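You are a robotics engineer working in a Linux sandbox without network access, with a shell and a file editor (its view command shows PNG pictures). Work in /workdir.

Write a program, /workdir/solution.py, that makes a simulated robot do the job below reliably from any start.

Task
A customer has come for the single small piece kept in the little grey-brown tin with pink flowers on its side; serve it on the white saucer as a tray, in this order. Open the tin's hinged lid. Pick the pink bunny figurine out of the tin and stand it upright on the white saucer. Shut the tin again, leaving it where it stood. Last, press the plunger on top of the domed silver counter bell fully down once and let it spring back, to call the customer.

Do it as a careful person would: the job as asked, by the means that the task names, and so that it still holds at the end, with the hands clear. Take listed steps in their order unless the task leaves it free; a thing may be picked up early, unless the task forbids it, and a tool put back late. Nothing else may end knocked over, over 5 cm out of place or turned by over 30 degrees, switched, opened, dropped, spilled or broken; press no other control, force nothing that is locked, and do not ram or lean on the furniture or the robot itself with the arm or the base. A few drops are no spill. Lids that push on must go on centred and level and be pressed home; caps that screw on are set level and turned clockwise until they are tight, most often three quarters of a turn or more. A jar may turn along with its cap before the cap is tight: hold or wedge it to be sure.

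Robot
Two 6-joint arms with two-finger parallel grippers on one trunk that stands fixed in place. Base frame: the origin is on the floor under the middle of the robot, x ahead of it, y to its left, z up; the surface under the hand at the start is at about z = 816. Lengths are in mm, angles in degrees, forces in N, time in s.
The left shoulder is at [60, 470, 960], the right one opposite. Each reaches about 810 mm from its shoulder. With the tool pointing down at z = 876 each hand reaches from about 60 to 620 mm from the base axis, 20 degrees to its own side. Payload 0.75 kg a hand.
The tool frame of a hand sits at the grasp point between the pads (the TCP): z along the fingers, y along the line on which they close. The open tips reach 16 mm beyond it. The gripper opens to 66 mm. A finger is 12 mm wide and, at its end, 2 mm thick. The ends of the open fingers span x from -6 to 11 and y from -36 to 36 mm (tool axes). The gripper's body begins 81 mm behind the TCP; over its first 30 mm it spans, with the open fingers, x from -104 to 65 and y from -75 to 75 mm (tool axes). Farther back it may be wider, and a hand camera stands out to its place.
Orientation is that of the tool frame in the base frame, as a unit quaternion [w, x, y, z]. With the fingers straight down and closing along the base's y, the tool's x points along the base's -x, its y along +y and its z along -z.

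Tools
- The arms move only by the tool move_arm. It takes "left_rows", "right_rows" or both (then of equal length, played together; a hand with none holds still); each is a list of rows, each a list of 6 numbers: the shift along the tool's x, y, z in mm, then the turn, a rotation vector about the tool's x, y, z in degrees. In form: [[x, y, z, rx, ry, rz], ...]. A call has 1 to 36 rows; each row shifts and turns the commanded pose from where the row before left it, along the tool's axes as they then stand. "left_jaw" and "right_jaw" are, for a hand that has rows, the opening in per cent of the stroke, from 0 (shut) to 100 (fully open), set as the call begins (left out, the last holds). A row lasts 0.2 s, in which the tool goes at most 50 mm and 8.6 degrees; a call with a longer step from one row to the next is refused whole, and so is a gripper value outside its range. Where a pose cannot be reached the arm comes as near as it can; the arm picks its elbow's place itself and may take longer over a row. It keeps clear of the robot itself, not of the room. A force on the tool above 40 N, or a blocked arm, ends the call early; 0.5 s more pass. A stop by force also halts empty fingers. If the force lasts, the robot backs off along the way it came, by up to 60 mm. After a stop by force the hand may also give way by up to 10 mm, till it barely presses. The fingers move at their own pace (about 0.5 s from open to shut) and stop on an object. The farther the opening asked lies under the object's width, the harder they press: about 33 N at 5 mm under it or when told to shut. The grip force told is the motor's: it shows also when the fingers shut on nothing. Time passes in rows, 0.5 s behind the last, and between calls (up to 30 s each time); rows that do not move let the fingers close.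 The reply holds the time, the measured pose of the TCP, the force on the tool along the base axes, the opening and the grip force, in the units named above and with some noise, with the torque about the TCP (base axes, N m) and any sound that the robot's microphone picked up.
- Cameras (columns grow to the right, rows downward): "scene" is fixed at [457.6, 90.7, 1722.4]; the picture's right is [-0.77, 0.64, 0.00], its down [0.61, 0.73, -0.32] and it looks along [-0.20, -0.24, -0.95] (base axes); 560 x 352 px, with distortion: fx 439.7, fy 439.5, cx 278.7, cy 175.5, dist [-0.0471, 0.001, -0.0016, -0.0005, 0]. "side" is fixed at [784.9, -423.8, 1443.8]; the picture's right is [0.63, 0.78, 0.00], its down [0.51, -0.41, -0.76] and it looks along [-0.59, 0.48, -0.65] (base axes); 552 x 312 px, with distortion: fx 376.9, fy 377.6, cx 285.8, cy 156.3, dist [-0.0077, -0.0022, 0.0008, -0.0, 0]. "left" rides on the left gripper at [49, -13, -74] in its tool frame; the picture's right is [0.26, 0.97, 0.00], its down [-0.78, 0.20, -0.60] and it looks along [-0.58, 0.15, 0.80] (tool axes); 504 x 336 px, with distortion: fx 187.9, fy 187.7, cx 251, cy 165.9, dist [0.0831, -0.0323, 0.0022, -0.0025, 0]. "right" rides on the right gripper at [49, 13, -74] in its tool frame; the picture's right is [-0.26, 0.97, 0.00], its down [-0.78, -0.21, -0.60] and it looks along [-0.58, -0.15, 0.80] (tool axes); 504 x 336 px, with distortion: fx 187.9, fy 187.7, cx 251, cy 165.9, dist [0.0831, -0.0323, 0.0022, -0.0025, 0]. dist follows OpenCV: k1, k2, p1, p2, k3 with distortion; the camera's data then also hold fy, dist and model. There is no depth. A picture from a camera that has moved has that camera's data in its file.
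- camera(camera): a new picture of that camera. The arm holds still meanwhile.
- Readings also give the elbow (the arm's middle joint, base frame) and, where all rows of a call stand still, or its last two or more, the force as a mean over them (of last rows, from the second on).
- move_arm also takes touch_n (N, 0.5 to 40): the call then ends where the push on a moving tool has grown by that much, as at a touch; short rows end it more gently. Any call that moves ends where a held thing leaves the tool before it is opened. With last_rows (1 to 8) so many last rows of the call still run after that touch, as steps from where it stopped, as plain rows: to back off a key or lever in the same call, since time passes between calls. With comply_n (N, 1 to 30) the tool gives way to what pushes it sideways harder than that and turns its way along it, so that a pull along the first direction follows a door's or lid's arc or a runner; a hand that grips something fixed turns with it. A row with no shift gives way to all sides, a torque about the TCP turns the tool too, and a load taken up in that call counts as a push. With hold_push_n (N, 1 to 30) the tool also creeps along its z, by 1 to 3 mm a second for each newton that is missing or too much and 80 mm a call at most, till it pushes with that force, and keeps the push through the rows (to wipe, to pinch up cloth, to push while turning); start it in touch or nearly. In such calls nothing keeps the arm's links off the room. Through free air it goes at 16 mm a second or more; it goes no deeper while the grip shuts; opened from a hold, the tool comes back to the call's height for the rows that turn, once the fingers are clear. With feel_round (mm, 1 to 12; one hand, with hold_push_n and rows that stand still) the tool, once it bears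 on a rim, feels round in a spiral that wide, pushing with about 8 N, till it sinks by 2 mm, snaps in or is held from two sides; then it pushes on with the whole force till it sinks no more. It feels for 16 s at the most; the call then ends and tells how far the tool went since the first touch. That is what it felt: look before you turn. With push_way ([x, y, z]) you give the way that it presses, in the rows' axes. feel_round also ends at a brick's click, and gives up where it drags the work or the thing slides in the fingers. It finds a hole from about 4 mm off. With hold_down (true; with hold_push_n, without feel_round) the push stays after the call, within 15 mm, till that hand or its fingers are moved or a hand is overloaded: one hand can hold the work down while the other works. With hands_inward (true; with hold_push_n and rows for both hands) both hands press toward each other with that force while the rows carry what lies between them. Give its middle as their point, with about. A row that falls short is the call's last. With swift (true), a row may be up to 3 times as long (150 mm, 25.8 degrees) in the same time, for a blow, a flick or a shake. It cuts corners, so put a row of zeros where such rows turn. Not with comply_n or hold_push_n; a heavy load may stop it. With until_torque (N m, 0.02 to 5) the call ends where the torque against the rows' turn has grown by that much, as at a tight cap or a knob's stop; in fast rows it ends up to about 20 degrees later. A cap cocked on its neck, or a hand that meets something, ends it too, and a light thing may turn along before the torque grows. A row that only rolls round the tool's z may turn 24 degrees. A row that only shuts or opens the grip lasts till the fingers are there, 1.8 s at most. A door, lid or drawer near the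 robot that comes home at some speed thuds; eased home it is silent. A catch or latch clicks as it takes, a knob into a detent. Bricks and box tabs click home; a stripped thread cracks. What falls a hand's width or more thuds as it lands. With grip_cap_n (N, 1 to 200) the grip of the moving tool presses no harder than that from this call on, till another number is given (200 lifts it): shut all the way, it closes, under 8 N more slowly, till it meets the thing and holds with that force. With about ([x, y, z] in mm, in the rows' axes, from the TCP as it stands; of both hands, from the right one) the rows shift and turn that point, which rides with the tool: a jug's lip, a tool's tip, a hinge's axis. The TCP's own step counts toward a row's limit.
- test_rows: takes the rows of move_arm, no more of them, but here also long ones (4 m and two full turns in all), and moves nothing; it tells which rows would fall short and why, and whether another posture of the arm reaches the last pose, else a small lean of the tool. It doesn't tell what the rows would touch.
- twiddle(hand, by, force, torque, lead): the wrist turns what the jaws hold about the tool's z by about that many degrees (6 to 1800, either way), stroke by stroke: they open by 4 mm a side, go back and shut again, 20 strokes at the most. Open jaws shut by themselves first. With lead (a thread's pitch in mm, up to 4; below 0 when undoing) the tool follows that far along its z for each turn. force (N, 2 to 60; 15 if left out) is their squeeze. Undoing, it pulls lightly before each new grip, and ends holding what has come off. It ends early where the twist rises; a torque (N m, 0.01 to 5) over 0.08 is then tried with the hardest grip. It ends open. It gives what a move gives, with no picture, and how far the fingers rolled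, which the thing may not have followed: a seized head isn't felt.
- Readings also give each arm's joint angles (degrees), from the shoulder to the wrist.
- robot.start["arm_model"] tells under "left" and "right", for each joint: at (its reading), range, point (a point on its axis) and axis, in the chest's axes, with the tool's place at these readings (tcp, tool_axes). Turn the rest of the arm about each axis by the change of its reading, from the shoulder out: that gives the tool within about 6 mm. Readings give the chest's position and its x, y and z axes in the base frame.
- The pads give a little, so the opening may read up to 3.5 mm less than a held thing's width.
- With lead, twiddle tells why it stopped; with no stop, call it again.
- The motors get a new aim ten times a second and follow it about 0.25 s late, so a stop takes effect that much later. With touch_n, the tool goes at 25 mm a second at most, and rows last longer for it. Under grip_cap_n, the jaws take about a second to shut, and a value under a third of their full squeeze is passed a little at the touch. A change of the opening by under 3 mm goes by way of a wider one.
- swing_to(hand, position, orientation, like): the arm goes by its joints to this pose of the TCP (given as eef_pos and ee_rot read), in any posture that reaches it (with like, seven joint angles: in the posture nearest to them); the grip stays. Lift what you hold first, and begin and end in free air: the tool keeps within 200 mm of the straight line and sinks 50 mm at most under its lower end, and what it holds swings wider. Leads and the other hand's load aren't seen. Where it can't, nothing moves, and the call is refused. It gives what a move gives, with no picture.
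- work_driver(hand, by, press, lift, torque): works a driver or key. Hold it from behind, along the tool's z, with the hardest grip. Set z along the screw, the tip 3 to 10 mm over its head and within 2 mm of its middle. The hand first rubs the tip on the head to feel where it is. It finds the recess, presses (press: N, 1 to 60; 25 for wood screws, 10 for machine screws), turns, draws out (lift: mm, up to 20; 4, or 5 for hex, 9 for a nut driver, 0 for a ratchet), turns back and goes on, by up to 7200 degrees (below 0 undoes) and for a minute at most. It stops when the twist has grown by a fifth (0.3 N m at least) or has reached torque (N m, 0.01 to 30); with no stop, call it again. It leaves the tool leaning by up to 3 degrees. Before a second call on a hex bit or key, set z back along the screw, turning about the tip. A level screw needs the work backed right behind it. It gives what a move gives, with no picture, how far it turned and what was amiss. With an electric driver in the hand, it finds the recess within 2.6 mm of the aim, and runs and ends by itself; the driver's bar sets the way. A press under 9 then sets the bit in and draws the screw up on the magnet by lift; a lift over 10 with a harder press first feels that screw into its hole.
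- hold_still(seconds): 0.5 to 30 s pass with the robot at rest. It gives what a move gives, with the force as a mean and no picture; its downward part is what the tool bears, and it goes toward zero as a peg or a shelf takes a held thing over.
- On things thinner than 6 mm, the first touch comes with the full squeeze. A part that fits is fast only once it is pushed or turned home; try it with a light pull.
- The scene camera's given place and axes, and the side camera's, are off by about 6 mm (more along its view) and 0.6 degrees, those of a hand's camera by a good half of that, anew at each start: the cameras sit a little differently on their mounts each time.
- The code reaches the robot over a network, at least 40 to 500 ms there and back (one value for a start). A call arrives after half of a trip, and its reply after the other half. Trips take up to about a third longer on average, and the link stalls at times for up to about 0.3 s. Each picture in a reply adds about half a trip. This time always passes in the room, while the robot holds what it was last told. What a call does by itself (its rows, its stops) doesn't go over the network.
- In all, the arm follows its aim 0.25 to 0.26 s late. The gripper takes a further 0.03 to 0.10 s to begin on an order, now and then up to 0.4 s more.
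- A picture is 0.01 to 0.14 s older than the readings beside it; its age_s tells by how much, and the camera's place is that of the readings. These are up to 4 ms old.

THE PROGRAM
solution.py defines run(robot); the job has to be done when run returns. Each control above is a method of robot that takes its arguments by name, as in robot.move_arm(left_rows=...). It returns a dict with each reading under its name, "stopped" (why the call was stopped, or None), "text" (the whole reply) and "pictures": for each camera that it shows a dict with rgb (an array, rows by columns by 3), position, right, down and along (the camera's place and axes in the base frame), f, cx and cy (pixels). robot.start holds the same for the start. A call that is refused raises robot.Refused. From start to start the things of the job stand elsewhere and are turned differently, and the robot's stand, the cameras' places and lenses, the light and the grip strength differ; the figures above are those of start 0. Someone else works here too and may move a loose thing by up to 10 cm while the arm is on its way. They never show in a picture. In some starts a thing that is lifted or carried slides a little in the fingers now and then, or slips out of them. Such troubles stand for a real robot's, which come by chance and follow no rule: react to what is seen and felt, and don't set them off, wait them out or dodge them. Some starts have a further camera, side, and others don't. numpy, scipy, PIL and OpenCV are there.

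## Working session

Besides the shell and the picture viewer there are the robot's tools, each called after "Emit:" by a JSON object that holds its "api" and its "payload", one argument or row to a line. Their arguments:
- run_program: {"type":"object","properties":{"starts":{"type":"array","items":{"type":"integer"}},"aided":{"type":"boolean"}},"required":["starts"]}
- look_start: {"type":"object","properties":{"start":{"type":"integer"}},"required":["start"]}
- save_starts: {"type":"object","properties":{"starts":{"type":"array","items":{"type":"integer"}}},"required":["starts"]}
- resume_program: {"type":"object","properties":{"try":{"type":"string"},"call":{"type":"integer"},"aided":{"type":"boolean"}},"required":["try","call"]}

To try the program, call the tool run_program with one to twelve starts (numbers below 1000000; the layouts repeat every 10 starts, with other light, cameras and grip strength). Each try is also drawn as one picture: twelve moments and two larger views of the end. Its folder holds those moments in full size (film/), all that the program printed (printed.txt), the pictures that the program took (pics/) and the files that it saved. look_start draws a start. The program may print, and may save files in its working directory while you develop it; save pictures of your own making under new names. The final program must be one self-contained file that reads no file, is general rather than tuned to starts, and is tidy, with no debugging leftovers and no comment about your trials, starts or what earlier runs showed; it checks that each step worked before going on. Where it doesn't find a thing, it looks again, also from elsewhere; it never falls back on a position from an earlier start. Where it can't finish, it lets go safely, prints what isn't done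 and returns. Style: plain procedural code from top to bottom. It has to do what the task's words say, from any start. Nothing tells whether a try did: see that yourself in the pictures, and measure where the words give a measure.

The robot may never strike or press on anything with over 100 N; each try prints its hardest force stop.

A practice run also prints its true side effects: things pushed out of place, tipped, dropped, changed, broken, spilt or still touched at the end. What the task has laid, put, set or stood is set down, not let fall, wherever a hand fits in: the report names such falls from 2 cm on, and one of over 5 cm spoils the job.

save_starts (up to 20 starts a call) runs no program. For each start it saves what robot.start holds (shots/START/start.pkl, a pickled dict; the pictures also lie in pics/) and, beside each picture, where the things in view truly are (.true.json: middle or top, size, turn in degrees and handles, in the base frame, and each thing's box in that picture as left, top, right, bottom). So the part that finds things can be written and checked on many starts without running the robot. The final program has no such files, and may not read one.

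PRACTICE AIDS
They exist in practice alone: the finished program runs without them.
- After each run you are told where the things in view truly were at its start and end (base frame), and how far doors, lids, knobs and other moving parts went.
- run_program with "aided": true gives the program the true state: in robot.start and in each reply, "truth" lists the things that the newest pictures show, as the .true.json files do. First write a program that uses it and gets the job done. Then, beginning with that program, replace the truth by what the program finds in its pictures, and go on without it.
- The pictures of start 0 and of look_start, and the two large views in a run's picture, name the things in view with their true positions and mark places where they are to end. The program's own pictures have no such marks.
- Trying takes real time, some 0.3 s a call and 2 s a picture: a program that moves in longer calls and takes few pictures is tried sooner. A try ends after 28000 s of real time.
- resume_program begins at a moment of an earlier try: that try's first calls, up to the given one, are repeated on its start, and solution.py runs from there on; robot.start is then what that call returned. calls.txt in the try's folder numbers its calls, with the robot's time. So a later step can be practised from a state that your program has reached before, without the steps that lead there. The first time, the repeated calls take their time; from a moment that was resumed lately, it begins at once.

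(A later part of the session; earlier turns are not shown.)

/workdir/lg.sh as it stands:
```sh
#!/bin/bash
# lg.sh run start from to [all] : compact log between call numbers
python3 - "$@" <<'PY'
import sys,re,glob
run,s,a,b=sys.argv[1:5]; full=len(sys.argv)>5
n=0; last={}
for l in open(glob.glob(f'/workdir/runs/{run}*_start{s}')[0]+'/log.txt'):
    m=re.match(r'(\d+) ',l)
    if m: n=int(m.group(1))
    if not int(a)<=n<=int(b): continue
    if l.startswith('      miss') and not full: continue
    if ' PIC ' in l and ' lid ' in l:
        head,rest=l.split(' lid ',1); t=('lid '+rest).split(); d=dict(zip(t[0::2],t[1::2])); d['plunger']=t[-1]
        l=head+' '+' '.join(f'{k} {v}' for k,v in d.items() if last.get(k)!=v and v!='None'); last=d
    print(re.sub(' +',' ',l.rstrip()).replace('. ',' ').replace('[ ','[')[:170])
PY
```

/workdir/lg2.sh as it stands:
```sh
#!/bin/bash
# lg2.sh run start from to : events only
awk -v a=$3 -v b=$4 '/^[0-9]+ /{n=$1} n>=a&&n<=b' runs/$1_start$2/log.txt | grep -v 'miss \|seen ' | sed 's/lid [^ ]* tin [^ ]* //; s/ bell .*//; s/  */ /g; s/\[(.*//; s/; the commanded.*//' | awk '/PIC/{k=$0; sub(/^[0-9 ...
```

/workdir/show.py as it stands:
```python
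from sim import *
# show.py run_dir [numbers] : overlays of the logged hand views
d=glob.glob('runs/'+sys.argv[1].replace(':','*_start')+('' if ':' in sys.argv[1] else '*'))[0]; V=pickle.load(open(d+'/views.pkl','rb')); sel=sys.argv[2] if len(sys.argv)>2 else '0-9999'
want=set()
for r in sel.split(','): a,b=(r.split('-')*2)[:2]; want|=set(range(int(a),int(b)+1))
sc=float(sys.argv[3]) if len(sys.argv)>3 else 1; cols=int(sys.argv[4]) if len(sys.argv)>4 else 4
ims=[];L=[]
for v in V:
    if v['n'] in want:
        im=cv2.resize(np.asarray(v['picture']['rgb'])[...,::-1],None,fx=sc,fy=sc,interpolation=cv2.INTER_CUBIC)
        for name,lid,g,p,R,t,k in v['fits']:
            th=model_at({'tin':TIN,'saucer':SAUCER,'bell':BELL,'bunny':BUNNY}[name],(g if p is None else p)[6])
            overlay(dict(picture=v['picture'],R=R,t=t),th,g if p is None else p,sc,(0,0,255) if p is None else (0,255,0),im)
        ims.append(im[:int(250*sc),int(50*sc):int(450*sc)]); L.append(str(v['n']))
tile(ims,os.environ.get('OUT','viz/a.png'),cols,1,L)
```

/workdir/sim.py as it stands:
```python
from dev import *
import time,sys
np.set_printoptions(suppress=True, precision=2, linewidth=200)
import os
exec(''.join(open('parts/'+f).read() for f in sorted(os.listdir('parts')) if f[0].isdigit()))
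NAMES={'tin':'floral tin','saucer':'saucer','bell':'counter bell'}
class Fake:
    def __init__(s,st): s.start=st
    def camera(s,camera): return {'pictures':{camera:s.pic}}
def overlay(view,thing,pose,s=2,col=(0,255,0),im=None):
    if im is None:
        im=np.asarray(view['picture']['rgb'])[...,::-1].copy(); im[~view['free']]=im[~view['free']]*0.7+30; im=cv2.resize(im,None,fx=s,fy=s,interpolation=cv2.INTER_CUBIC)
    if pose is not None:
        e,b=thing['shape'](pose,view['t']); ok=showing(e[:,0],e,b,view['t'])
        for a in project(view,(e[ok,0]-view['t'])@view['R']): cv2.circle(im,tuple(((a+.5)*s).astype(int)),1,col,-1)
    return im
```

Emit:
{"api": "run_program", "payload": {
  "starts": [142,143,144,150,151,155,156,157,158,159],
  "aided": true
}}

```text
start 142: the program ran to its end; ended at 1066 s after 309 calls; force stops 0; side effects: pink bunny tipped; picture: runs/030_start142/film.png
truly, at the start (base frame, mm): floral tin lid middle [420.0, -50.0, 884.0], turned to -0.0 degrees (shut 0.0, open 100.0); saucer middle [337.0, -232.0, 826.0], turned 149.0 degrees; bell plunger middle [380.0, 120.0, 873.0], slid to -0.0 (shut 0.0, open 6.0); counter bell middle [380.0, 120.0, 839.0], turned -90.0 degrees; floral tin middle [419.0, -50.0, 846.0], turned -90.0 degrees; rubber price stamp middle [540.0, -190.0, 855.0], turned -90.0 degrees; pad of price tickets middle [555.0, -300.0, 821.0], turned -90.0 degrees; piggy bank middle [618.0, 104.0, 874.0], turned -70.0 degrees; ink pad middle [544.0, -445.0, 823.0], turned -90.0 degrees; tag drawer middle [397.0, 42.0, 706.0], slid to 0.0 (shut 0.0, open 340.0); dip dish middle [580.0, -70.0, 831.0], turned -90.0 degrees; ink pad lid middle [616.0, -445.0, 819.0], turned to 180.0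 degrees (shut 0.0, open 180.0); ball of wrapping paper middle [680.0, -184.0, 830.0]; coin middle [672.0, -85.0, 817.0], turned 50.0 degrees; kitchen scale tare button middle [714.0, -385.0, 835.0], slid to -0.0 (shut 0.0, open 2.0); coin middle [685.0, -20.0, 817.0], turned -90.0 degrees
truly, at the end (base frame, mm): floral tin lid middle [449.0, -54.0, 895.0], turned to 92.5 degrees (shut 0.0, open 100.0); pink bunny figurine middle [366.0, -233.0, 838.0], turned 77.0 degrees; saucer middle [341.0, -231.0, 826.0], turned 151.0 degrees; bell plunger middle [380.0, 120.0, 873.0], slid to -0.0 (shut 0.0, open 6.0); ink pad middle [544.0, -445.0, 823.0], turned -90.0 degrees; sponge middle [560.0, -570.0, 832.0]; cloth drawer middle [397.0, -562.0, 706.0], slid to 0.0 (shut 0.0, open 340.0); pad of price tickets middle [555.0, -300.0, 821.0], turned -90.0 degrees; ink pad lid middle [616.0, -445.0, 819.0], turned to 180.0 degrees (shut 0.0, open 180.0); counter bell middle [380.0, 120.0, 839.0], turned -90.0 degrees; rubber price stamp middle [540.0, -190.0, 855.0], turned -90.0 degrees
truly, parts that move: floral tin lid turns from 0 (shut) to 100 (open) degrees: -0 at the start, -0 to 92.5 on the way, 92.5 at the end; bell plunger slides from 0 (shut) to 6 (open) mm: -0 at the start, -0 to -0 on the way, -0 at the end; tag drawer slides from 0 (shut) to 340 (open) mm: 0 at the start, 0 to 0 on the way, 0 at the end; ink pad lid turns from 0 (shut) to 180 (open) degrees: 180 at the start, 180 to 180 on the way, 180 at the end; kitchen scale tare button slides from 0 (shut) to 2 (open) mm: -0 at the start, -0 to -0 on the way, -0 at the end; cloth drawer slides from 0 (shut) to 340 (open) mm: 0 at the start, 0 to 0 on the way, 0 at the end
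53 Trouble: dropped on purpose.
134 Trouble: the bunny slipped out of the fingers.
156 Trouble: the bunny slipped out of the fingers.
178 Trouble: the bunny slipped out of the fingers.
201 Trouble: the bunny slipped out of the fingers.
255 Trouble: the bunny slipped out of the fingers.
278 Trouble: the bunny slipped out of the fingers.
301 Trouble: the bunny slipped out of the fingers.
307 Not done: standing the bunny on the saucer, shutting the tin, ringing the bell.

start 143: the program ran to its end; ended at 499 s after 163 calls; force stops 0; side effects: none; picture: runs/030_start143/film.png
truly, at the start (base frame, mm): floral tin lid middle [420.0, 0.0, 884.0], turned to -0.0 degrees (shut 0.0, open 100.0); saucer middle [367.0, -286.0, 826.0], turned 123.0 degrees; bell plunger middle [380.0, 170.0, 873.0], slid to -0.0 (shut 0.0, open 6.0); counter bell middle [380.0, 170.0, 839.0], turned -90.0 degrees; floral tin middle [419.0, 0.0, 846.0], turned -90.0 degrees; piggy bank middle [618.0, 154.0, 874.0], turned -70.0 degrees; tag drawer middle [397.0, 92.0, 706.0], slid to 0.0 (shut 0.0, open 340.0); dip dish middle [580.0, -20.0, 831.0], turned -90.0 degrees; rubber price stamp middle [540.0, -140.0, 855.0], turned -90.0 degrees; pad of price tickets middle [555.0, -250.0, 821.0], turned -90.0 degrees; coin middle [685.0, 30.0, 817.0], turned -90.0 degrees; coin middle [672.0, -35.0, 817.0], turned 50.0 degrees; coin middle [700.0, -5.0, 817.0], turned -20.0 degrees
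truly, at the end (base frame, mm): floral tin lid middle [418.0, -1.0, 884.0], turned to -0.0 degrees (shut 0.0, open 100.0); pink bunny figurine middle [372.0, -289.0, 850.0], turned 85.0 degrees; saucer middle [367.0, -286.0, 826.0], turned 123.0 degrees; bell plunger middle [381.0, 171.0, 873.0], slid to -0.0 (shut 0.0, open 6.0); sponge middle [560.0, -520.0, 832.0]; ink pad middle [544.0, -395.0, 823.0], turned -90.0 degrees; cloth drawer middle [397.0, -512.0, 706.0], slid to 0.0 (shut 0.0, open 340.0); counter bell middle [381.0, 171.0, 839.0], turned -90.0 degrees; ink pad lid middle [616.0, -395.0, 819.0], turned to 180.0 degrees (shut 0.0, open 180.0); pad of price tickets middle [555.0, -250.0, 821.0], turned -90.0 degrees
truly, parts that move: floral tin lid turns from 0 (shut) to 100 (open) degrees: -0 at the start, -0 to 99 on the way, -0 at the end; bell plunger slides from 0 (shut) to 6 (open) mm: -0 at the start, -0 to 6 on the way, -0 at the end; tag drawer slides from 0 (shut) to 340 (open) mm: 0 at the start, 0 to 0 on the way, 0 at the end; cloth drawer slides from 0 (shut) to 340 (open) mm: 0 at the start, 0 to 0 on the way, 0 at the end; ink pad lid turns from 0 (shut) to 180 (open) degrees: 180 at the start, 180 to 180 on the way, 180 at the end; cash box lid turns from 0 (shut) to 100 (open) degrees: -0 at the start, -0 to -0 on the way, -0 at the end; kitchen scale tare button slides from 0 (shut) to 2 (open) mm: -0 at the start, -0 to -0 on the way, -0 at the end
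44 Trouble: the bunny slipped out of the fingers.
65 Trouble: dropped on purpose.

start 144: the program ran to its end; ended at 632 s after 197 calls; force stops 0; side effects: pink bunny was dropped, not set down; pink bunny figurine was let fall 6 cm into its place; picture: runs/030_start144/film.png
truly, at the start (base frame, mm): floral tin lid middle [420.0, -50.0, 884.0], turned to -0.0 degrees (shut 0.0, open 100.0); saucer middle [369.0, -224.0, 826.0], turned 152.0 degrees; bell plunger middle [380.0, 120.0, 873.0], slid to -0.0 (shut 0.0, open 6.0); floral tin middle [419.0, -50.0, 846.0], turned -90.0 degrees; rubber price stamp middle [540.0, -190.0, 855.0], turned -90.0 degrees; counter bell middle [380.0, 120.0, 839.0], turned -90.0 degrees; dip dish middle [580.0, -70.0, 831.0], turned -90.0 degrees; pad of price tickets middle [555.0, -300.0, 821.0], turned -90.0 degrees; tag drawer middle [397.0, 42.0, 706.0], slid to 0.0 (shut 0.0, open 340.0); ball of wrapping paper middle [680.0, -184.0, 830.0]; piggy bank middle [618.0, 104.0, 874.0], turned -70.0 degrees; coin middle [672.0, -85.0, 817.0], turned 50.0 degrees; ink pad middle [544.0, -445.0, 823.0], turned -90.0 degrees; coin middle [685.0, -20.0, 817.0], turned -90.0 degrees; coin middle [700.0, -55.0, 817.0], turned -20.0 degrees
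truly, at the end (base frame, mm): floral tin lid middle [422.0, -53.0, 884.0], turned to -0.0 degrees (shut 0.0, open 100.0); pink bunny figurine middle [370.0, -219.0, 850.0], turned 140.0 degrees; saucer middle [369.0, -224.0, 826.0], turned 152.0 degrees; bell plunger middle [380.0, 120.0, 873.0], slid to -0.0 (shut 0.0, open 6.0); ink pad middle [544.0, -445.0, 823.0], turned -90.0 degrees; sponge middle [560.0, -570.0, 832.0]; cloth drawer middle [397.0, -562.0, 706.0], slid to 0.0 (shut 0.0, open 340.0); pad of price tickets middle [555.0, -300.0, 821.0], turned -90.0 degrees; ink pad lid middle [616.0, -445.0, 819.0], turned to 180.0 degrees (shut 0.0, open 180.0); counter bell middle [380.0, 120.0, 839.0], turned -90.0 degrees
truly, parts that move: floral tin lid turns from 0 (shut) to 100 (open) degrees: -0 at the start, -0 to 100 on the way, -0 at the end; bell plunger slides from 0 (shut) to 6 (open) mm: -0 at the start, -0 to 6 on the way, -0 at the end; tag drawer slides from 0 (shut) to 340 (open) mm: 0 at the start, 0 to 0 on the way, 0 at the end; cloth drawer slides from 0 (shut) to 340 (open) mm: 0 at the start, 0 to 0 on the way, 0 at the end; ink pad lid turns from 0 (shut) to 180 (open) degrees: 180 at the start, 180 to 180 on the way, 180 at the end; kitchen scale tare button slides from 0 (shut) to 2 (open) mm: -0 at the start, -0 to -0 on the way, -0 at the end
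47 Trouble: dropped on purpose.
100 Trouble: the bunny slipped out of the fingers.

start 150: the program ran to its end; ended at 367 s after 118 calls; force stops 0; side effects: none; picture: runs/030_start150/film.png
truly, at the start (base frame, mm): floral tin lid middle [420.0, -50.0, 884.0], turned to -0.0 degrees (shut 0.0, open 100.0); saucer middle [326.0, -228.0, 826.0], turned 171.0 degrees; bell plunger middle [380.0, 120.0, 873.0], slid to -0.0 (shut 0.0, open 6.0); counter bell middle [380.0, 120.0, 839.0], turned -90.0 degrees; floral tin middle [419.0, -50.0, 846.0], turned -90.0 degrees; rubber price stamp middle [540.0, -190.0, 855.0], turned -90.0 degrees; pad of price tickets middle [555.0, -300.0, 821.0], turned -90.0 degrees; piggy bank middle [618.0, 104.0, 874.0], turned -70.0 degrees; tag drawer middle [397.0, 42.0, 706.0], slid to 0.0 (shut 0.0, open 340.0); dip dish middle [580.0, -70.0, 831.0], turned -90.0 degrees; ink pad middle [544.0, -445.0, 823.0], turned -90.0 degrees; ink pad lid middle [616.0, -445.0, 819.0], turned to 180.0 degrees (shut 0.0, open 180.0); ball of wrapping paper middle [680.0, -184.0, 830.0]; coin middle [685.0, -20.0, 817.0], turned -90.0 degrees; coin middle [672.0, -85.0, 817.0], turned 50.0 degrees; coin middle [700.0, -55.0, 817.0], turned -20.0 degrees
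truly, at the end (base frame, mm): floral tin lid middle [420.0, -51.0, 884.0], turned to -0.0 degrees (shut 0.0, open 100.0); pink bunny figurine middle [330.0, -225.0, 850.0], turned 113.0 degrees; saucer middle [326.0, -228.0, 826.0], turned 171.0 degrees; bell plunger middle [380.0, 120.0, 873.0], slid to -0.0 (shut 0.0, open 6.0); ink pad middle [544.0, -445.0, 823.0], turned -90.0 degrees; sponge middle [560.0, -570.0, 832.0]; cloth drawer middle [397.0, -562.0, 706.0], slid to 0.0 (shut 0.0, open 340.0); pad of price tickets middle [555.0, -300.0, 821.0], turned -90.0 degrees; ink pad lid middle [616.0, -445.0, 819.0], turned to 180.0 degrees (shut 0.0, open 180.0); counter bell middle [380.0, 120.0, 839.0], turned -90.0 degrees
truly, parts that move: floral tin lid turns from 0 (shut) to 100 (open) degrees: -0 at the start, -0 to 99.4 on the way, -0 at the end; bell plunger slides from 0 (shut) to 6 (open) mm: -0 at the start, -0 to 6 on the way, -0 at the end; tag drawer slides from 0 (shut) to 340 (open) mm: 0 at the start, 0 to 0 on the way, 0 at the end; ink pad lid turns from 0 (shut) to 180 (open) degrees: 180 at the start, 180 to 180 on the way, 180 at the end; kitchen scale tare button slides from 0 (shut) to 2 (open) mm: -0 at the start, -0 to -0 on the way, -0 at the end; cloth drawer slides from 0 (shut) to 340 (open) mm: 0 at the start, 0 to 0 on the way, 0 at the end
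48 Trouble: dropped on purpose.

start 151: the program ran to its end; ended at 477 s after 155 calls; force stops 0; side effects: none; picture: runs/030_start151/film.png
truly, at the start (base frame, mm): floral tin lid middle [470.0, 50.0, 884.0], turned to -0.0 degrees (shut 0.0, open 100.0); saucer middle [409.0, -228.0, 826.0], turned -4.0 degrees; bell plunger middle [430.0, 220.0, 873.0], slid to -0.0 (shut 0.0, open 6.0); counter bell middle [430.0, 220.0, 839.0], turned -90.0 degrees; floral tin middle [469.0, 50.0, 846.0], turned -90.0 degrees; rubber price stamp middle [590.0, -90.0, 855.0], turned -90.0 degrees; tag drawer middle [447.0, 142.0, 706.0], slid to 0.0 (shut 0.0, open 340.0); pad of price tickets middle [605.0, -200.0, 821.0], turned -90.0 degrees; piggy bank middle [668.0, 204.0, 874.0], turned -70.0 degrees; dip dish middle [630.0, 30.0, 831.0], turned -90.0 degrees
truly, at the end (base frame, mm): floral tin lid middle [457.0, 52.0, 884.0], turned to -0.0 degrees (shut 0.0, open 100.0); pink bunny figurine middle [406.0, -224.0, 850.0], turned 152.0 degrees; saucer middle [408.0, -228.0, 826.0], turned -4.0 degrees; bell plunger middle [431.0, 220.0, 873.0], slid to -0.0 (shut 0.0, open 6.0); counter bell middle [431.0, 220.0, 839.0], turned -90.0 degrees; cloth drawer middle [447.0, -462.0, 706.0], slid to 0.0 (shut 0.0, open 340.0); sponge middle [610.0, -470.0, 832.0]; ink pad middle [594.0, -345.0, 823.0], turned -90.0 degrees
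truly, parts that move: floral tin lid turns from 0 (shut) to 100 (open) degrees: -0 at the start, -0 to 94 on the way, -0 at the end; bell plunger slides from 0 (shut) to 6 (open) mm: -0 at the start, -0 to 6 on the way, -0 at the end; tag drawer slides from 0 (shut) to 340 (open) mm: 0 at the start, 0 to 0 on the way, 0 at the end; cloth drawer slides from 0 (shut) to 340 (open) mm: 0 at the start, 0 to 0 on the way, 0 at the end; ink pad lid turns from 0 (shut) to 180 (open) degrees: 180 at the start, 180 to 180 on the way, 180 at the end; kitchen scale tare button slides from 0 (shut) to 2 (open) mm: -0 at the start, -0 to -0 on the way, -0 at the end
86 Trouble: dropped on purpose.

start 155: the program ran to its end; ended at 517 s after 160 calls; force stops 0; side effects: none; picture: runs/030_start155/film.png
truly, at the start (base frame, mm): floral tin lid middle [470.0, 0.0, 884.0], turned to -0.0 degrees (shut 0.0, open 100.0); saucer middle [418.0, -221.0, 826.0], turned 168.0 degrees; bell plunger middle [430.0, 170.0, 873.0], slid to -0.0 (shut 0.0, open 6.0); counter bell middle [430.0, 170.0, 839.0], turned -90.0 degrees; floral tin middle [469.0, 0.0, 846.0], turned -90.0 degrees; rubber price stamp middle [590.0, -140.0, 855.0], turned -90.0 degrees; tag drawer middle [447.0, 92.0, 706.0], slid to 0.0 (shut 0.0, open 340.0); dip dish middle [630.0, -20.0, 831.0], turned -90.0 degrees
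truly, at the end (base frame, mm): floral tin lid middle [456.0, -6.0, 884.0], turned to -0.0 degrees (shut 0.0, open 100.0); pink bunny figurine middle [422.0, -222.0, 850.0], turned 41.0 degrees; saucer middle [418.0, -221.0, 826.0], turned 168.0 degrees; bell plunger middle [430.0, 170.0, 873.0], slid to -0.0 (shut 0.0, open 6.0); cloth drawer middle [447.0, -512.0, 706.0], slid to 0.0 (shut 0.0, open 340.0); counter bell middle [430.0, 170.0, 839.0], turned -90.0 degrees; ink pad middle [594.0, -395.0, 823.0], turned -90.0 degrees; sponge middle [610.0, -520.0, 832.0]
truly, parts that move: floral tin lid turns from 0 (shut) to 100 (open) degrees: -0 at the start, -0 to 98.3 on the way, -0 at the end; bell plunger slides from 0 (shut) to 6 (open) mm: -0 at the start, -0 to 6 on the way, -0 at the end; tag drawer slides from 0 (shut) to 340 (open) mm: 0 at the start, 0 to 0 on the way, 0 at the end; cloth drawer slides from 0 (shut) to 340 (open) mm: 0 at the start, 0 to 0 on the way, 0 at the end; ink pad lid turns from 0 (shut) to 180 (open) degrees: 180 at the start, 180 to 180 on the way, 180 at the end; kitchen scale tare button slides from 0 (shut) to 2 (open) mm: -0 at the start, -0 to -0 on the way, -0 at the end
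57 Trouble: dropped on purpose.

start 156: the program ran to its end; ended at 649 s after 178 calls; force stops 0; side effects: none; picture: runs/030_start156/film.png
truly, at the start (base frame, mm): floral tin lid middle [420.0, 50.0, 884.0], turned to -0.0 degrees (shut 0.0, open 100.0); saucer middle [388.0, -282.0, 826.0], turned 58.0 degrees; bell plunger middle [380.0, 220.0, 873.0], slid to -0.0 (shut 0.0, open 6.0); counter bell middle [380.0, 220.0, 839.0], turned -90.0 degrees; floral tin middle [419.0, 50.0, 846.0], turned -90.0 degrees; rubber price stamp middle [540.0, -90.0, 855.0], turned -90.0 degrees; pad of price tickets middle [555.0, -200.0, 821.0], turned -90.0 degrees; tag drawer middle [397.0, 142.0, 706.0], slid to 0.0 (shut 0.0, open 340.0); piggy bank middle [618.0, 204.0, 874.0], turned -70.0 degrees; dip dish middle [580.0, 30.0, 831.0], turned -90.0 degrees; ink pad middle [544.0, -345.0, 823.0], turned -90.0 degrees; ball of wrapping paper middle [680.0, -84.0, 830.0]; ink pad lid middle [616.0, -345.0, 819.0], turned to 180.0 degrees (shut 0.0, open 180.0); coin middle [672.0, 15.0, 817.0], turned 50.0 degrees; coin middle [685.0, 80.0, 817.0], turned -90.0 degrees; coin middle [700.0, 45.0, 817.0], turned -20.0 degrees
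truly, at the end (base frame, mm): floral tin lid middle [418.0, 51.0, 884.0], turned to -0.0 degrees (shut 0.0, open 100.0); pink bunny figurine middle [394.0, -280.0, 850.0], turned 135.0 degrees; saucer middle [388.0, -282.0, 826.0], turned 59.0 degrees; bell plunger middle [380.0, 220.0, 873.0], slid to -0.0 (shut 0.0, open 6.0); counter bell middle [380.0, 220.0, 839.0], turned -90.0 degrees; sponge middle [560.0, -470.0, 832.0]; cloth drawer middle [397.0, -462.0, 706.0], slid to 0.0 (shut 0.0, open 340.0); ink pad middle [544.0, -345.0, 823.0], turned -90.0 degrees; cash box catch middle [519.0, -742.0, 854.0], turned to 0.0 degrees (shut 0.0, open 90.0); cash box lid middle [608.0, -670.0, 888.0], turned to -0.0 degrees (shut 0.0, open 100.0); ink pad lid middle [616.0, -345.0, 819.0], turned to 180.0 degrees (shut 0.0, open 180.0)
truly, parts that move: floral tin lid turns from 0 (shut) to 100 (open) degrees: -0 at the start, -0 to 97.9 on the way, -0 at the end; bell plunger slides from 0 (shut) to 6 (open) mm: -0 at the start, -0 to 6 on the way, -0 at the end; tag drawer slides from 0 (shut) to 340 (open) mm: 0 at the start, 0 to 0 on the way, 0 at the end; ink pad lid turns from 0 (shut) to 180 (open) degrees: 180 at the start, 180 to 180 on the way, 180 at the end; cloth drawer slides from 0 (shut) to 340 (open) mm: 0 at the start, 0 to 0 on the way, 0 at the end; cash box catch turns from 0 (shut) to 90 (open) degrees: 0 at the start, 0 to 0 on the way, 0 at the end; cash box lid turns from 0 (shut) to 100 (open) degrees: -0 at the start, -0 to -0 on the way, -0 at the end; kitchen scale tare button slides from 0 (shut) to 2 (open) mm: -0 at the start, -0 to -0 on the way, -0 at the end
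48 Trouble: dropped on purpose.
100 Trouble: the bunny slipped out of the fingers.

start 157: the program ran to its end; ended at 537 s after 182 calls; force stops 0; side effects: none; picture: runs/030_start157/film.png
truly, at the start (base frame, mm): floral tin lid middle [520.0, 50.0, 884.0], turned to -0.0 degrees (shut 0.0, open 100.0); saucer middle [424.0, -185.0, 826.0], turned -2.0 degrees; bell plunger middle [480.0, 220.0, 873.0], slid to -0.0 (shut 0.0, open 6.0); counter bell middle [480.0, 220.0, 839.0], turned -90.0 degrees; floral tin middle [519.0, 50.0, 846.0], turned -90.0 degrees; tag drawer middle [497.0, 142.0, 706.0], slid to 0.0 (shut 0.0, open 340.0); dip dish middle [680.0, 30.0, 831.0], turned -90.0 degrees; piggy bank middle [718.0, 204.0, 874.0], turned -70.0 degrees; rubber price stamp middle [640.0, -90.0, 855.0], turned -90.0 degrees
truly, at the end (base frame, mm): floral tin lid middle [519.0, 50.0, 884.0], turned to -0.0 degrees (shut 0.0, open 100.0); pink bunny figurine middle [427.0, -185.0, 850.0], turned 39.0 degrees; saucer middle [424.0, -185.0, 826.0], turned -2.0 degrees; bell plunger middle [480.0, 220.0, 873.0], slid to -0.0 (shut 0.0, open 6.0); counter bell middle [480.0, 220.0, 839.0], turned -90.0 degrees; cloth drawer middle [497.0, -462.0, 706.0], slid to 0.0 (shut 0.0, open 340.0); sponge middle [660.0, -470.0, 832.0]
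truly, parts that move: floral tin lid turns from 0 (shut) to 100 (open) degrees: -0 at the start, -0 to 97 on the way, -0 at the end; bell plunger slides from 0 (shut) to 6 (open) mm: -0 at the start, -0 to 6 on the way, -0 at the end; tag drawer slides from 0 (shut) to 340 (open) mm: 0 at the start, 0 to 0 on the way, 0 at the end; cloth drawer slides from 0 (shut) to 340 (open) mm: 0 at the start, 0 to 0 on the way, 0 at the end; ink pad lid turns from 0 (shut) to 180 (open) degrees: 180 at the start, 180 to 180 on the way, 180 at the end; kitchen scale tare button slides from 0 (shut) to 2 (open) mm: -0 at the start, -0 to -0 on the way, -0 at the end
87 Trouble: dropped on purpose.

start 158: the program ran to its end; ended at 518 s after 147 calls; force stops 0; side effects: none; picture: runs/030_start158/film.png
truly, at the start (base frame, mm): floral tin lid middle [420.0, 0.0, 884.0], turned to -0.0 degrees (shut 0.0, open 100.0); saucer middle [330.0, -213.0, 826.0], turned -127.0 degrees; bell plunger middle [380.0, 170.0, 873.0], slid to -0.0 (shut 0.0, open 6.0); floral tin middle [419.0, 0.0, 846.0], turned -90.0 degrees; counter bell middle [380.0, 170.0, 839.0], turned -90.0 degrees; rubber price stamp middle [540.0, -140.0, 855.0], turned -90.0 degrees; pad of price tickets middle [555.0, -250.0, 821.0], turned -90.0 degrees; dip dish middle [580.0, -20.0, 831.0], turned -90.0 degrees; piggy bank middle [618.0, 154.0, 874.0], turned -70.0 degrees; ink pad middle [544.0, -395.0, 823.0], turned -90.0 degrees; tag drawer middle [397.0, 92.0, 706.0], slid to 0.0 (shut 0.0, open 340.0); ball of wrapping paper middle [680.0, -134.0, 830.0]; coin middle [672.0, -35.0, 817.0], turned 50.0 degrees; ink pad lid middle [616.0, -395.0, 819.0], turned to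 180.0 degrees (shut 0.0, open 180.0)
truly, at the end (base frame, mm): floral tin lid middle [418.0, 2.0, 884.0], turned to -0.0 degrees (shut 0.0, open 100.0); pink bunny figurine middle [328.0, -214.0, 850.0], turned -68.0 degrees; saucer middle [330.0, -213.0, 826.0], turned -127.0 degrees; bell plunger middle [380.0, 170.0, 873.0], slid to -0.0 (shut 0.0, open 6.0); sponge middle [560.0, -520.0, 832.0]; cloth drawer middle [397.0, -512.0, 706.0], slid to 0.0 (shut 0.0, open 340.0); ink pad middle [544.0, -395.0, 823.0], turned -90.0 degrees; counter bell middle [380.0, 170.0, 839.0], turned -90.0 degrees; ink pad lid middle [616.0, -395.0, 819.0], turned to 180.0 degrees (shut 0.0, open 180.0); pad of price tickets middle [555.0, -250.0, 821.0], turned -90.0 degrees; cash box catch middle [519.0, -792.0, 854.0], turned to 0.0 degrees (shut 0.0, open 90.0); cash box lid middle [608.0, -720.0, 888.0], turned to -0.0 degrees (shut 0.0, open 100.0)
truly, parts that move: floral tin lid turns from 0 (shut) to 100 (open) degrees: -0 at the start, -0 to 98.3 on the way, -0 at the end; bell plunger slides from 0 (shut) to 6 (open) mm: -0 at the start, -0 to 6 on the way, -0 at the end; tag drawer slides from 0 (shut) to 340 (open) mm: 0 at the start, 0 to 0 on the way, 0 at the end; ink pad lid turns from 0 (shut) to 180 (open) degrees: 180 at the start, 180 to 180 on the way, 180 at the end; cloth drawer slides from 0 (shut) to 340 (open) mm: 0 at the start, 0 to 0 on the way, 0 at the end; cash box catch turns from 0 (shut) to 90 (open) degrees: 0 at the start, 0 to 0 on the way, 0 at the end; cash box lid turns from 0 (shut) to 100 (open) degrees: -0 at the start, -0 to -0 on the way, -0 at the end; kitchen scale tare button slides from 0 (shut) to 2 (open) mm: -0 at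 the start, -0 to -0 on the way, -0 at the end
48 Trouble: dropped on purpose.

start 159: the program ran to its end; ended at 515 s after 155 calls; force stops 0; side effects: none; picture: runs/030_start159/film.png
truly, at the start (base frame, mm): floral tin lid middle [470.0, 0.0, 884.0], turned to -0.0 degrees (shut 0.0, open 100.0); saucer middle [421.0, -254.0, 826.0], turned 13.0 degrees; bell plunger middle [430.0, 170.0, 873.0], slid to -0.0 (shut 0.0, open 6.0); counter bell middle [430.0, 170.0, 839.0], turned -90.0 degrees; floral tin middle [469.0, 0.0, 846.0], turned -90.0 degrees; tag drawer middle [447.0, 92.0, 706.0], slid to 0.0 (shut 0.0, open 340.0); piggy bank middle [668.0, 154.0, 874.0], turned -70.0 degrees; rubber price stamp middle [590.0, -140.0, 855.0], turned -90.0 degrees; dip dish middle [630.0, -20.0, 831.0], turned -90.0 degrees; pad of price tickets middle [605.0, -250.0, 821.0], turned -90.0 degrees
truly, at the end (base frame, mm): floral tin lid middle [463.0, -2.0, 884.0], turned to -0.0 degrees (shut 0.0, open 100.0); pink bunny figurine middle [418.0, -257.0, 850.0], turned -50.0 degrees; saucer middle [421.0, -254.0, 826.0], turned 13.0 degrees; bell plunger middle [430.0, 170.0, 873.0], slid to -0.0 (shut 0.0, open 6.0); cloth drawer middle [447.0, -512.0, 706.0], slid to 0.0 (shut 0.0, open 340.0); sponge middle [610.0, -520.0, 832.0]; ink pad middle [594.0, -395.0, 823.0], turned -90.0 degrees; counter bell middle [430.0, 170.0, 839.0], turned -90.0 degrees
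truly, parts that move: floral tin lid turns from 0 (shut) to 100 (open) degrees: -0 at the start, -0 to 99.9 on the way, -0 at the end; bell plunger slides from 0 (shut) to 6 (open) mm: -0 at the start, -0 to 6 on the way, -0 at the end; tag drawer slides from 0 (shut) to 340 (open) mm: 0 at the start, 0 to 0 on the way, 0 at the end; cloth drawer slides from 0 (shut) to 340 (open) mm: 0 at the start, 0 to 0 on the way, 0 at the end; ink pad lid turns from 0 (shut) to 180 (open) degrees: 180 at the start, 180 to 180 on the way, 180 at the end; kitchen scale tare button slides from 0 (shut) to 2 (open) mm: -0 at the start, -0 to -0 on the way, -0 at the end
20 Trouble: the right arm does not reach [502. -40. 929.].
55 Trouble: dropped on purpose.
```

```bash
cd /workdir; python3 sm.py 030 | sed 's/bunny[0-9]*:[^ ]* //g' | cut -c1-620; ./lg2.sh 030 144 40 160
```

```text
142 t1066 n309 |open@3 tin27:[3,-4,0]/0 |serv@35 <53 dropped on purpose.> held77:[-4,10,-2,14,4] held79:[-3,8,0,10,0] <134 the bunny slipped out of the fingers.> <156 the bunny slipped out of the fingers.> <178 the bunny slipped out of the fingers.> <201 the bunny slipped out of the fingers.> <255 the bunny slipped out of the fingers.> <278 the bunny slipped out of the fingers.> <301 the bunny slipped out of the fingers.> <307  standing the bunny on the saucer, shutting the tin> tin0.88 in0.88 saucer0.72 held0.56
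143 t499 n163 |open@3 tin17:[-3,2,0]/0 tin33:[3,-2,0]/0 |serv@33 <44 the bunny slipped out of the fingers.> <65 dropped on purpose.> |shut@136 |ring@149 click pressed [-0.2 0.7 5.5] True True tin0.91 in0.89 saucer0.94 held0.97 bell1.00
144 t632 n197 |open@3 tin23:[2,-3,0]/0 |serv@31 <47 dropped on purpose.> <100 the bunny slipped out of the fingers.> |shut@170 |ring@182 click pressed [0.3 0.9 5.9] True True tin0.88 in0.91 saucer1.00 held0.94 bell1.00
150 t366 n118 |open@3 |serv@31 <48 dropped on purpose.> held73:[-2,1,-1,-4,5] |shut@91 |ring@103 click pressed [0.4 1.2 7.2] True True tin0.90 in0.90 saucer0.96 held0.70 bell1.00
151 t477 n155 |open@3 |serv@35 <86 dropped on purpose.> held112:[-4,-1,-1,2,7] |shut@129 tin141:[-12,2,0]/0 |ring@141 click pressed [-1.4 0.3 5.8] True True tin0.90 in0.85 held0.90 saucer1.00 bell1.00
155 t517 n160 |open@3 tin18:[-5,1,0]/0 |serv@36 <57 dropped on purpose.> tin65:[-3,-5,0]/0 held85:[-9,-3,0,-5,16] held87:[0,0,-4,-5,-1] held118:[1,0,-1,1,4] |shut@132 tin144:[-6,-2,0]/0 |ring@144 click pressed [-2.1 1.5 5.4] True True tin0.82 in0.52 saucer1.00 held0.91 bell1.00
156 t649 n178 |open@3 |serv@31 <48 dropped on purpose.> held72:[-1,-1,-2,4,1] <100 the bunny slipped out of the fingers.> |shut@152 |ring@164 click pressed [-0.6 0.4 6.7] True True tin0.92 in0.87 saucer0.90 held0.96 bell1.00
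157 t537 n182 |open@3 tin20:[5,0,1]/1 |serv@36 tin57:[-5,0,-1]/0 <87 dropped on purpose.> |shut@156 |ring@168 click pressed [-1.3 0.4 6.3] True True tin0.77 in0.90 held0.91 saucer1.00 bell1.00
158 t518 n147 |open@3 |serv@32 <48 dropped on purpose.> |shut@120 |ring@133 click pressed [-1.5 0.8 6. ] True True tin0.91 in0.92 saucer0.97 held0.83 bell1.00
159 t515 n155 |open@3 tin17:[-4,1,0]/1 <20 the right arm does not reach [502. -40. 929.].> |serv@38 <55 dropped on purpose.> held82:[0,1,0,4,1] |shut@129 tin141:[-3,-3,0]/0 |ring@141 click pressed [-0.5 0.2 6.2] True True tin0.80 in0.87 saucer1.00 held0.95 bell1.00
40 PIC right bunny 422,-53,847/-91.0/0 saucer 369,-224,826
41 r t121 4 [425. -54.3 861.5] F [ 0. -1. 4.] gap 33.4 19.0 
42 PIC right bunny 422,-53,847/-92.0/0 saucer 369,-224,826
DROP [ 367.7 -142.2 834.3]
47 r t138 3 [ 370. -141.2 906.6] F [-11. -10. -2.] gap 50.3 0.1 
Trouble: dropped on purpose.
48 l t140 4 [ 265.9 481.9 1056.3] F [0. 0. 1.] gap 65.7 0.1 
50 r t143 4 [ 370.5 -141.2 906.8] F [-8. -7. -0.] gap 50.3 0.1 
54 r t152 11 [ 330.8 -143.8 966.9] F [ 9. 14. 2.] gap 65.6 0.1 
55 PIC right bunny 368,-96,830/-102.0/96 saucer 369,-224,826
 both [339.7 -87.2 828.8 18. 94.8 -13.9 0. ] merit 2.27
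58 r t199 13 [ 376. -100.3 973.8] F [ -7. -12. -3.] gap 48.0 0.1 
 again [336.9 -87.9 830.8 17.7 95.3 -11.4 0. ] support 0.87 grasp 13
 again [336. -88.4 830.9 15.8 95.3 -11.2 0. ] support 0.89 grasp 13
65 r t211 4 [ 376. -102.8 837.7] F [1. 0. 3.] gap 36.7 17.4 
66 PIC right bunny 368,-98,830/-103.0/96 saucer 369,-224,826
71 PIC right bunny 369,-224,865/-174.0/96 saucer 369,-224,826
 held [ 367. -194. 865.4 96.6 9.7 -86. 0. ] -> [ 363.9 -194.3 865.1 96.9 12.3 -83.7 0. ] support 0.98
73 PIC right bunny 369,-226,852/-175.0/96 saucer 369,-224,826
 held [ 364.8 -195.1 852.6 97.1 11.8 -84. 0. ] -> [ 364.8 -195.1 852.5 96.8 12. -83.6 0. ] support 0.98
80 PIC right bunny 371,-225,836/-172.0/97 saucer 369,-224,826
81 r t248 4 [ 367.8 -236.1 837.6] F [2. 2. 5.] gap 51.4 0.0 
85 r t261 21 [ 329.4 -224.4 965.5] F [6. 9. 1.] gap 65.6 0.0 
86 PIC right bunny 371,-225,836/-172.0/96 saucer 369,-224,826
 both [ 366.5 -197.4 834.1 91.6 12.8 -83. 0. ] merit 2.47
89 r t312 35 [ 373.5 -246. 981.4] F [-9. -3. -1.] gap 47.6 0.1 
 again [ 365.5 -196.4 833.8 91. 15.8 -86.6 0. ] support 0.89 grasp 0
 again [ 365.3 -196.6 835.3 94.5 15.4 -83.7 0. ] support 0.89 grasp 0
97 r t328 4 [ 381.9 -248.2 845.9] F [3. 0. 6.] gap 32.0 17.9 
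98 PIC right bunny 373,-224,836/-171.0/96 saucer 369,-224,826
100 r t334 12 [ 377.5 -246.7 982.3] F [3. 2. 5.] gap 0.0 12.5 stopped in row 12 (right hand): the held thing left the tool
Trouble: the bunny slipped out of the fingers.
101 l t336 4 [ 265.8 481.9 1056.5] F [-0. 0. -1.] gap 65.7 0.0 
103 r t338 4 [ 377.4 -247.1 981.5] F [-3. -2. -0.] gap 14.2 0.1 
105 r t347 31 [ 332.3 -250.7 954.7] F [10. 10. 1.] gap 66.0 0.1 
106 PIC right bunny 380,-208,835/-153.0/83 saucer 369,-224,826
 both [ 389.7 -233.4 834. -81.7 -25.5 -23.8 0. ] merit 2.50
110 r t384 22 [ 375.2 -189.1 979.8] F [-12. -10. -4.] gap 47.9 0.0 
 again [ 391.2 -233.9 832.7 -77.8 -26.7 -19.6 0. ] support 1.00 grasp 2
 again [ 391. -233.7 832.3 -78.4 -27. -19.9 0. ] support 1.00 grasp 2
117 r t396 4 [ 377. -190.5 848.6] F [2. 0. 7.] gap 24.6 17.3 
118 PIC right bunny 382,-208,835/-155.0/83 saucer 369,-224,826
121 PIC right bunny 367,-224,863/-140.0/82 saucer 369,-224,826
 held [ 383.5 -247. 860.1 -69. -44.9 -6.2 0. ] -> [ 383.1 -246. 859.4 -68. -41.5 -7.8 0. ] support 0.98
123 PIC right bunny 367,-225,847/-140.0/82 saucer 369,-224,826
 held [ 382.4 -247.5 844. -68. -41.7 -7.6 0. ] -> [ 382.5 -247.7 843.8 -67.6 -41.3 -7.6 0. ] support 0.98
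129 PIC right bunny 367,-222,835/-143.0/85 saucer 369,-224,826
130 r t419 4 [ 358.3 -206.8 843.8] F [ 0. -2. 6.] gap 51.6 0.1 
134 r t434 35 [ 330.3 -222.3 967.3] F [ 5. 4. -3.] gap 65.3 0.2 
136 PIC right bunny 368,-223,835/-140.0/83 saucer 369,-224,826
 both [ 383.5 -244.6 832.7 -70. -43.9 -8.5 0. ] merit 2.49
139 r t462 31 [ 354.9 -206.2 971.9] F [ -6. -10. -2.] gap 47.4 0.2 
 again [ 384.1 -244.3 832.8 -69.6 -43.4 -6.2 0. ] support 0.98 grasp 0
 again [ 383.9 -244.4 832.6 -68.6 -42.3 -6.6 0. ] support 0.97 grasp 0
147 r t476 4 [ 355.5 -209.5 839.5] F [-1. -0. 4.] gap 25.8 17.5 
148 PIC right bunny 368,-223,835/-141.0/83 saucer 369,-224,826
154 PIC right bunny 377,-226,880/139.0/2 saucer 369,-224,826
 held [ 370.9 -225.8 850.4 0.1 -0.1 -128.6 0. ] -> [ 370.7 -226.4 852. -0.1 3. -127.4 0. ] support 0.96
156 PIC right bunny 371,-221,865/139.0/2 saucer 369,-224,826
 held [ 365.6 -221.4 836.9 -0.1 -0.2 -127.5 0. ] -> [ 365.9 -221.6 836.8 -0.9 -0.9 -127.2 0. ] support 0.94
```

```bash
cd /workdir; ./lg2.sh 030 142 50 205
```

```text
50 r t140 12 [ 410.4 -151.1 950.9] F [13. 15. -0.] gap 33.1 18.4 
DROP [ 351. -161.9 834.7]
53 r t150 3 [ 349.2 -163.6 907.3] F [ 8. 13. -3.] gap 50.5 0.1 
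Trouble: dropped on purpose.
54 l t152 4 [ 265.1 481.1 1056.9] F [ 1. -0. -0.] gap 65.9 0.2 
56 r t154 4 [ 348.7 -163.9 907.3] F [ 6. 11. -4.] gap 50.5 0.1 
60 r t163 8 [ 310.7 -162.2 967.1] F [ -6. -11. -4.] gap 66.0 0.0 
61 PIC right bunny 337,-243,836/90.0/98 saucer 337,-232,826
 both [ 358.7 -245.1 835.6 6.9 -98.7 205.2 0. ] merit 2.41
64 r t214 35 [ 311.1 -251.1 978.4] F [-10. -8. -5.] gap 48.3 0.1 
 again [ 359.9 -240.7 838.1 8.1 -98.1 208.7 0. ] support 0.91 grasp 9
 again [ 359.6 -240.8 839. 8.5 -99.7 203.8 0. ] support 0.92 grasp 9
72 PIC right bunny 337,-240,836/90.0/98 saucer 337,-232,826
73 r t232 4 [ 319.7 -240.9 849.2] F [2. 1. 8.] gap 32.0 19.5 
74 PIC right bunny 336,-239,836/90.0/98 saucer 337,-232,826
75 r t235 9 [ 320.5 -239.7 882.4] F [ -0. 0. -11.] gap 26.6 19.3 
77 PIC right bunny 333,-229,861/107.0/91 saucer 337,-232,826
 held [ 359. -233.8 869.2 8.4 -100.3 -156.4 0. ] -> [ 355.3 -223.7 866.7 22.7 -96.3 -145.1 0. ] support 0.70
79 PIC right bunny 333,-224,847/107.0/91 saucer 337,-232,826
 held [ 358.7 -229. 854.5 8.5 -100.1 -156.1 0. ] -> [ 355.7 -220.8 854.9 18.5 -100.1 -148.2 0. ] support 0.56
82 PIC right bunny 334,-223,838/107.0/91 saucer 337,-232,826
83 r t252 4 [ 318.4 -226.9 854.1] F [2. 1. 7.] gap 51.7 0.1 
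87 r t267 35 [ 302.3 -226.1 977.6] F [ 9. 11. 1.] gap 65.6 0.0 
89 PIC right bunny 334,-225,836/104.0/98 saucer 337,-232,826
 both [ 354.7 -220.5 834.8 31.4 -91.4 -136.8 0. ] merit 2.41
92 r t326 35 [ 310.2 -235.6 980.3] F [-10. -9. -5.] gap 47.7 0.1 
 again [ 356.7 -217. 835.9 30.7 -92.4 -139.4 0. ] support 0.93 grasp 2
 again [ 356.4 -217.3 837.9 30.4 -94.7 -140.8 0. ] support 0.95 grasp 2
101 r t344 4 [ 318.8 -224. 851.3] F [ 7. 4. -0.] gap 29.8 19.3 
102 PIC right bunny 334,-223,836/103.0/98 saucer 337,-232,826
105 PIC right bunny 334,-231,867/89.0/97 saucer 337,-232,826
 held [ 357.7 -233.4 868.3 6.1 -98.7 -155.3 0. ] -> [ 357.6 -231. 866.6 4.2 -97.1 -157.5 0. ] support 0.94
107 PIC right bunny 336,-230,855/89.0/97 saucer 337,-232,826
 held [ 359.1 -230.2 854.6 4.4 -97. -157.6 0. ] -> [ 359. -230.1 854.5 4.4 -97.1 -158. 0. ] support 0.92
113 PIC right bunny 339,-228,836/89.0/98 saucer 337,-232,826
114 r t368 4 [ 322.8 -226.7 850. ] F [ 0. -0. 5.] gap 51.9 0.0 
118 r t383 35 [ 305.5 -225.4 977.5] F [10. 12. 3.] gap 66.0 0.1 
 both [ 360.6 -231.1 835.4 5.8 -95.9 -154.4 0. ] merit 2.42
123 r t429 35 [ 306.9 -235.7 979.2] F [-5. -8. -3.] gap 47.8 0.1 
 again [ 357. -225.5 835.5 6.4 -95. -154.3 0. ] support 0.92 grasp 0
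 again [ 356.2 -225.7 836.4 5.8 -97.1 -155.9 0. ] support 0.93 grasp 0
132 r t447 4 [ 306.5 -223.9 845.1] F [ 0. -3. 4.] gap 27.2 17.5 
133 PIC right bunny 339,-225,836/87.0/98 saucer 337,-232,826
134 r t449 13 [ 305.8 -225.1 849. ] F [-4. -4. 3.] gap 0.1 0.1 stopped in row 5 (right hand): the held thing left the tool
Trouble: the bunny slipped out of the fingers.
135 l t450 4 [ 265.1 481. 1057.2] F [-1. -1. -0.] gap 65.9 0.0 
137 r t453 4 [ 306.1 -224.8 849.1] F [-2. -3. 2.] gap 0.1 0.0 
141 r t468 35 [ 271.4 -226.9 973.7] F [ -7. -10. -4.] gap 66.0 0.1 
143 PIC right bunny 354,-226,836/97.0/98 saucer 337,-232,826
 both [ 375.8 -225.3 835.3 18.9 -93.9 -146.4 0. ] merit 2.37
146 r t512 35 [ 323.8 -234.4 980.9] F [-5. -8. -2.] gap 48.1 0.2 
 again [ 371.4 -218.6 835.9 19.8 -93.3 -146.8 0. ] support 0.94 grasp 0
 again [ 370.4 -218.7 836.5 20.1 -94.4 -147.1 0. ] support 0.97 grasp 0
154 r t529 4 [ 322.7 -224.6 847.1] F [-1. 2. 7.] gap 26.7 19.5 
155 PIC right bunny 353,-223,836/96.0/98 saucer 337,-232,826
156 r t531 14 [ 321.6 -226.3 857.1] F [-4. -4. 4.] gap 0.0 19.5 stopped in row 7 (right hand): the held thing left the tool
Trouble: the bunny slipped out of the fingers.
157 l t533 4 [ 265.1 481. 1057.2] F [-1. 1. -0.] gap 65.9 0.1 
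159 r t535 4 [ 321.6 -225.8 856.9] F [-1. 1. 3.] gap 14.1 0.1 
163 r t550 35 [ 286.6 -227.8 974.5] F [-3. -4. -2.] gap 66.1 0.0 
165 PIC right bunny 362,-230,838/90.0/102 saucer 339,-231,826
 both [ 384.3 -232.6 838.7 3.8 -101.9 189.9 0. ] merit 2.40
168 r t595 35 [ 331.7 -235.9 979.2] F [ -6. -10. -4.] gap 47.9 0.1 
 again [ 379.7 -226.2 839.6 5.6 -99.9 187.7 0. ] support 0.91 grasp 0
 again [ 378.9 -226.2 840.4 5.6 -101. 188. 0. ] support 0.93 grasp 0
176 r t611 4 [ 330.3 -224.6 845.3] F [ 1. -1. 4.] gap 26.6 18.0 
177 PIC right bunny 364,-226,838/84.0/104 saucer 339,-231,826
178 r t614 12 [ 329.7 -224.3 859.9] F [-3. -2. 5.] gap 0.0 19.6 stopped in row 7 (right hand): the held thing left the tool
Trouble: the bunny slipped out of the fingers.
179 l t615 4 [ 265.1 481. 1057.2] F [-0. -1. 0.] gap 65.9 0.1 
181 r t618 4 [ 329.8 -224.9 859. ] F [-3. -4. 2.] gap 14.0 0.0 
185 r t633 35 [ 295.3 -225.7 973.8] F [ -6. -11. -4.] gap 65.4 0.0 
187 PIC right bunny 371,-232,840/91.0/107 saucer 339,-231,826
 both [ 394.1 -233.7 841. 6. -102.6 -170.8 0. ] merit 2.40
190 r t675 35 [ 343.9 -237.3 982.4] F [ 0. -2. 3.] gap 47.4 0.0 
 again [ 389.1 -227.2 843.1 6. -104.4 -176.9 0. ] support 0.92 grasp 0
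 again [ 387.7 -227.7 845.9 5.4 -108.2 -175.7 0. ] support 0.93 grasp 0
199 r t693 4 [ 341.7 -227.8 848.6] F [ 1. 3. -3.] gap 27.8 19.4 
200 PIC right bunny 372,-229,840/88.0/108 saucer 339,-231,826
201 r t696 11 [ 341.7 -226.8 856. ] F [0. 2. 6.] gap 0.0 0.1 stopped in row 5 (right hand): the held thing left the tool
Trouble: the bunny slipped out of the fingers.
202 l t697 4 [ 265.1 481. 1057.2] F [ 0. 0. -0.] gap 65.9 0.0 
204 r t699 4 [ 341.8 -227. 855.8] F [-1. 2. 5.] gap 0.0 0.1 
```

```bash
cd /workdir; ./lg2.sh 030 144 157 172; ./lg.sh 030 142 124 134 | cut -c1-170; python3 show.py 030:142 126-133,152-155 1.2 3
```

```text
157 r t508 5 [ 359.8 -234. 869.4] F [0. 3. 5.] gap 25.7 17.5 
162 PIC right bunny 370,-219,850/140.0/0 saucer 369,-224,826
163 r t516 4 [ 359.2 -233.1 859.7] F [-2. -1. 3.] gap 51.2 0.2 
167 r t528 14 [ 323.5 -221.9 962.4] F [ 0. 1. -8.] gap 65.5 0.2 
 both [ 367. -221.9 820.7 -0.5 -0.3 -128.3 0. ] merit 2.46
== shut_tin
124 r t432 13 [309.4 -231.7 980 ] F [2 3 5.] gap 47.8 0.1
125 r t436 13 [310.8 -227.6 895.7] F [-0 4 5.] gap 47.8 0.0
126 r t437 3 [310.9 -232.1 893.1] F [0 2 4.] gap 47.8 0.0
127 PIC right lid 92.5 tin 420,-54,846/-89.0/0 bunny 339,-228,836/89.0/98 saucer 337,-232,826 bell 380,120,839 plunger -0.0
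 again [357 -225.5 835.5 6.4 -95 -154.3 0 ] support 0.92 grasp 0
128 r t439 6 [307.9 -224.3 876.4] F [1 -1 2.] gap 47.8 0.0
129 PIC right
 again [356.2 -225.7 836.4 5.8 -97.1 -155.9 0 ] support 0.93 grasp 0
130 r t444 16 [306.8 -224.3 845.5] F [1 1 5.] gap 47.8 0.0
131 PIC right
132 r t447 4 [306.5 -223.9 845.1] F [0 -3 4.] gap 27.2 17.5
133 PIC right bunny 339,-225,836/87.0/98
134 r t449 13 [305.8 -225.1 849 ] F [-4 -4 3.] gap 0.1 0.1 stopped in row 5 (right hand): the held thing left the tool; the commanded pose is now the measured one
Trouble: the bunny slipped out of the fingers.
```

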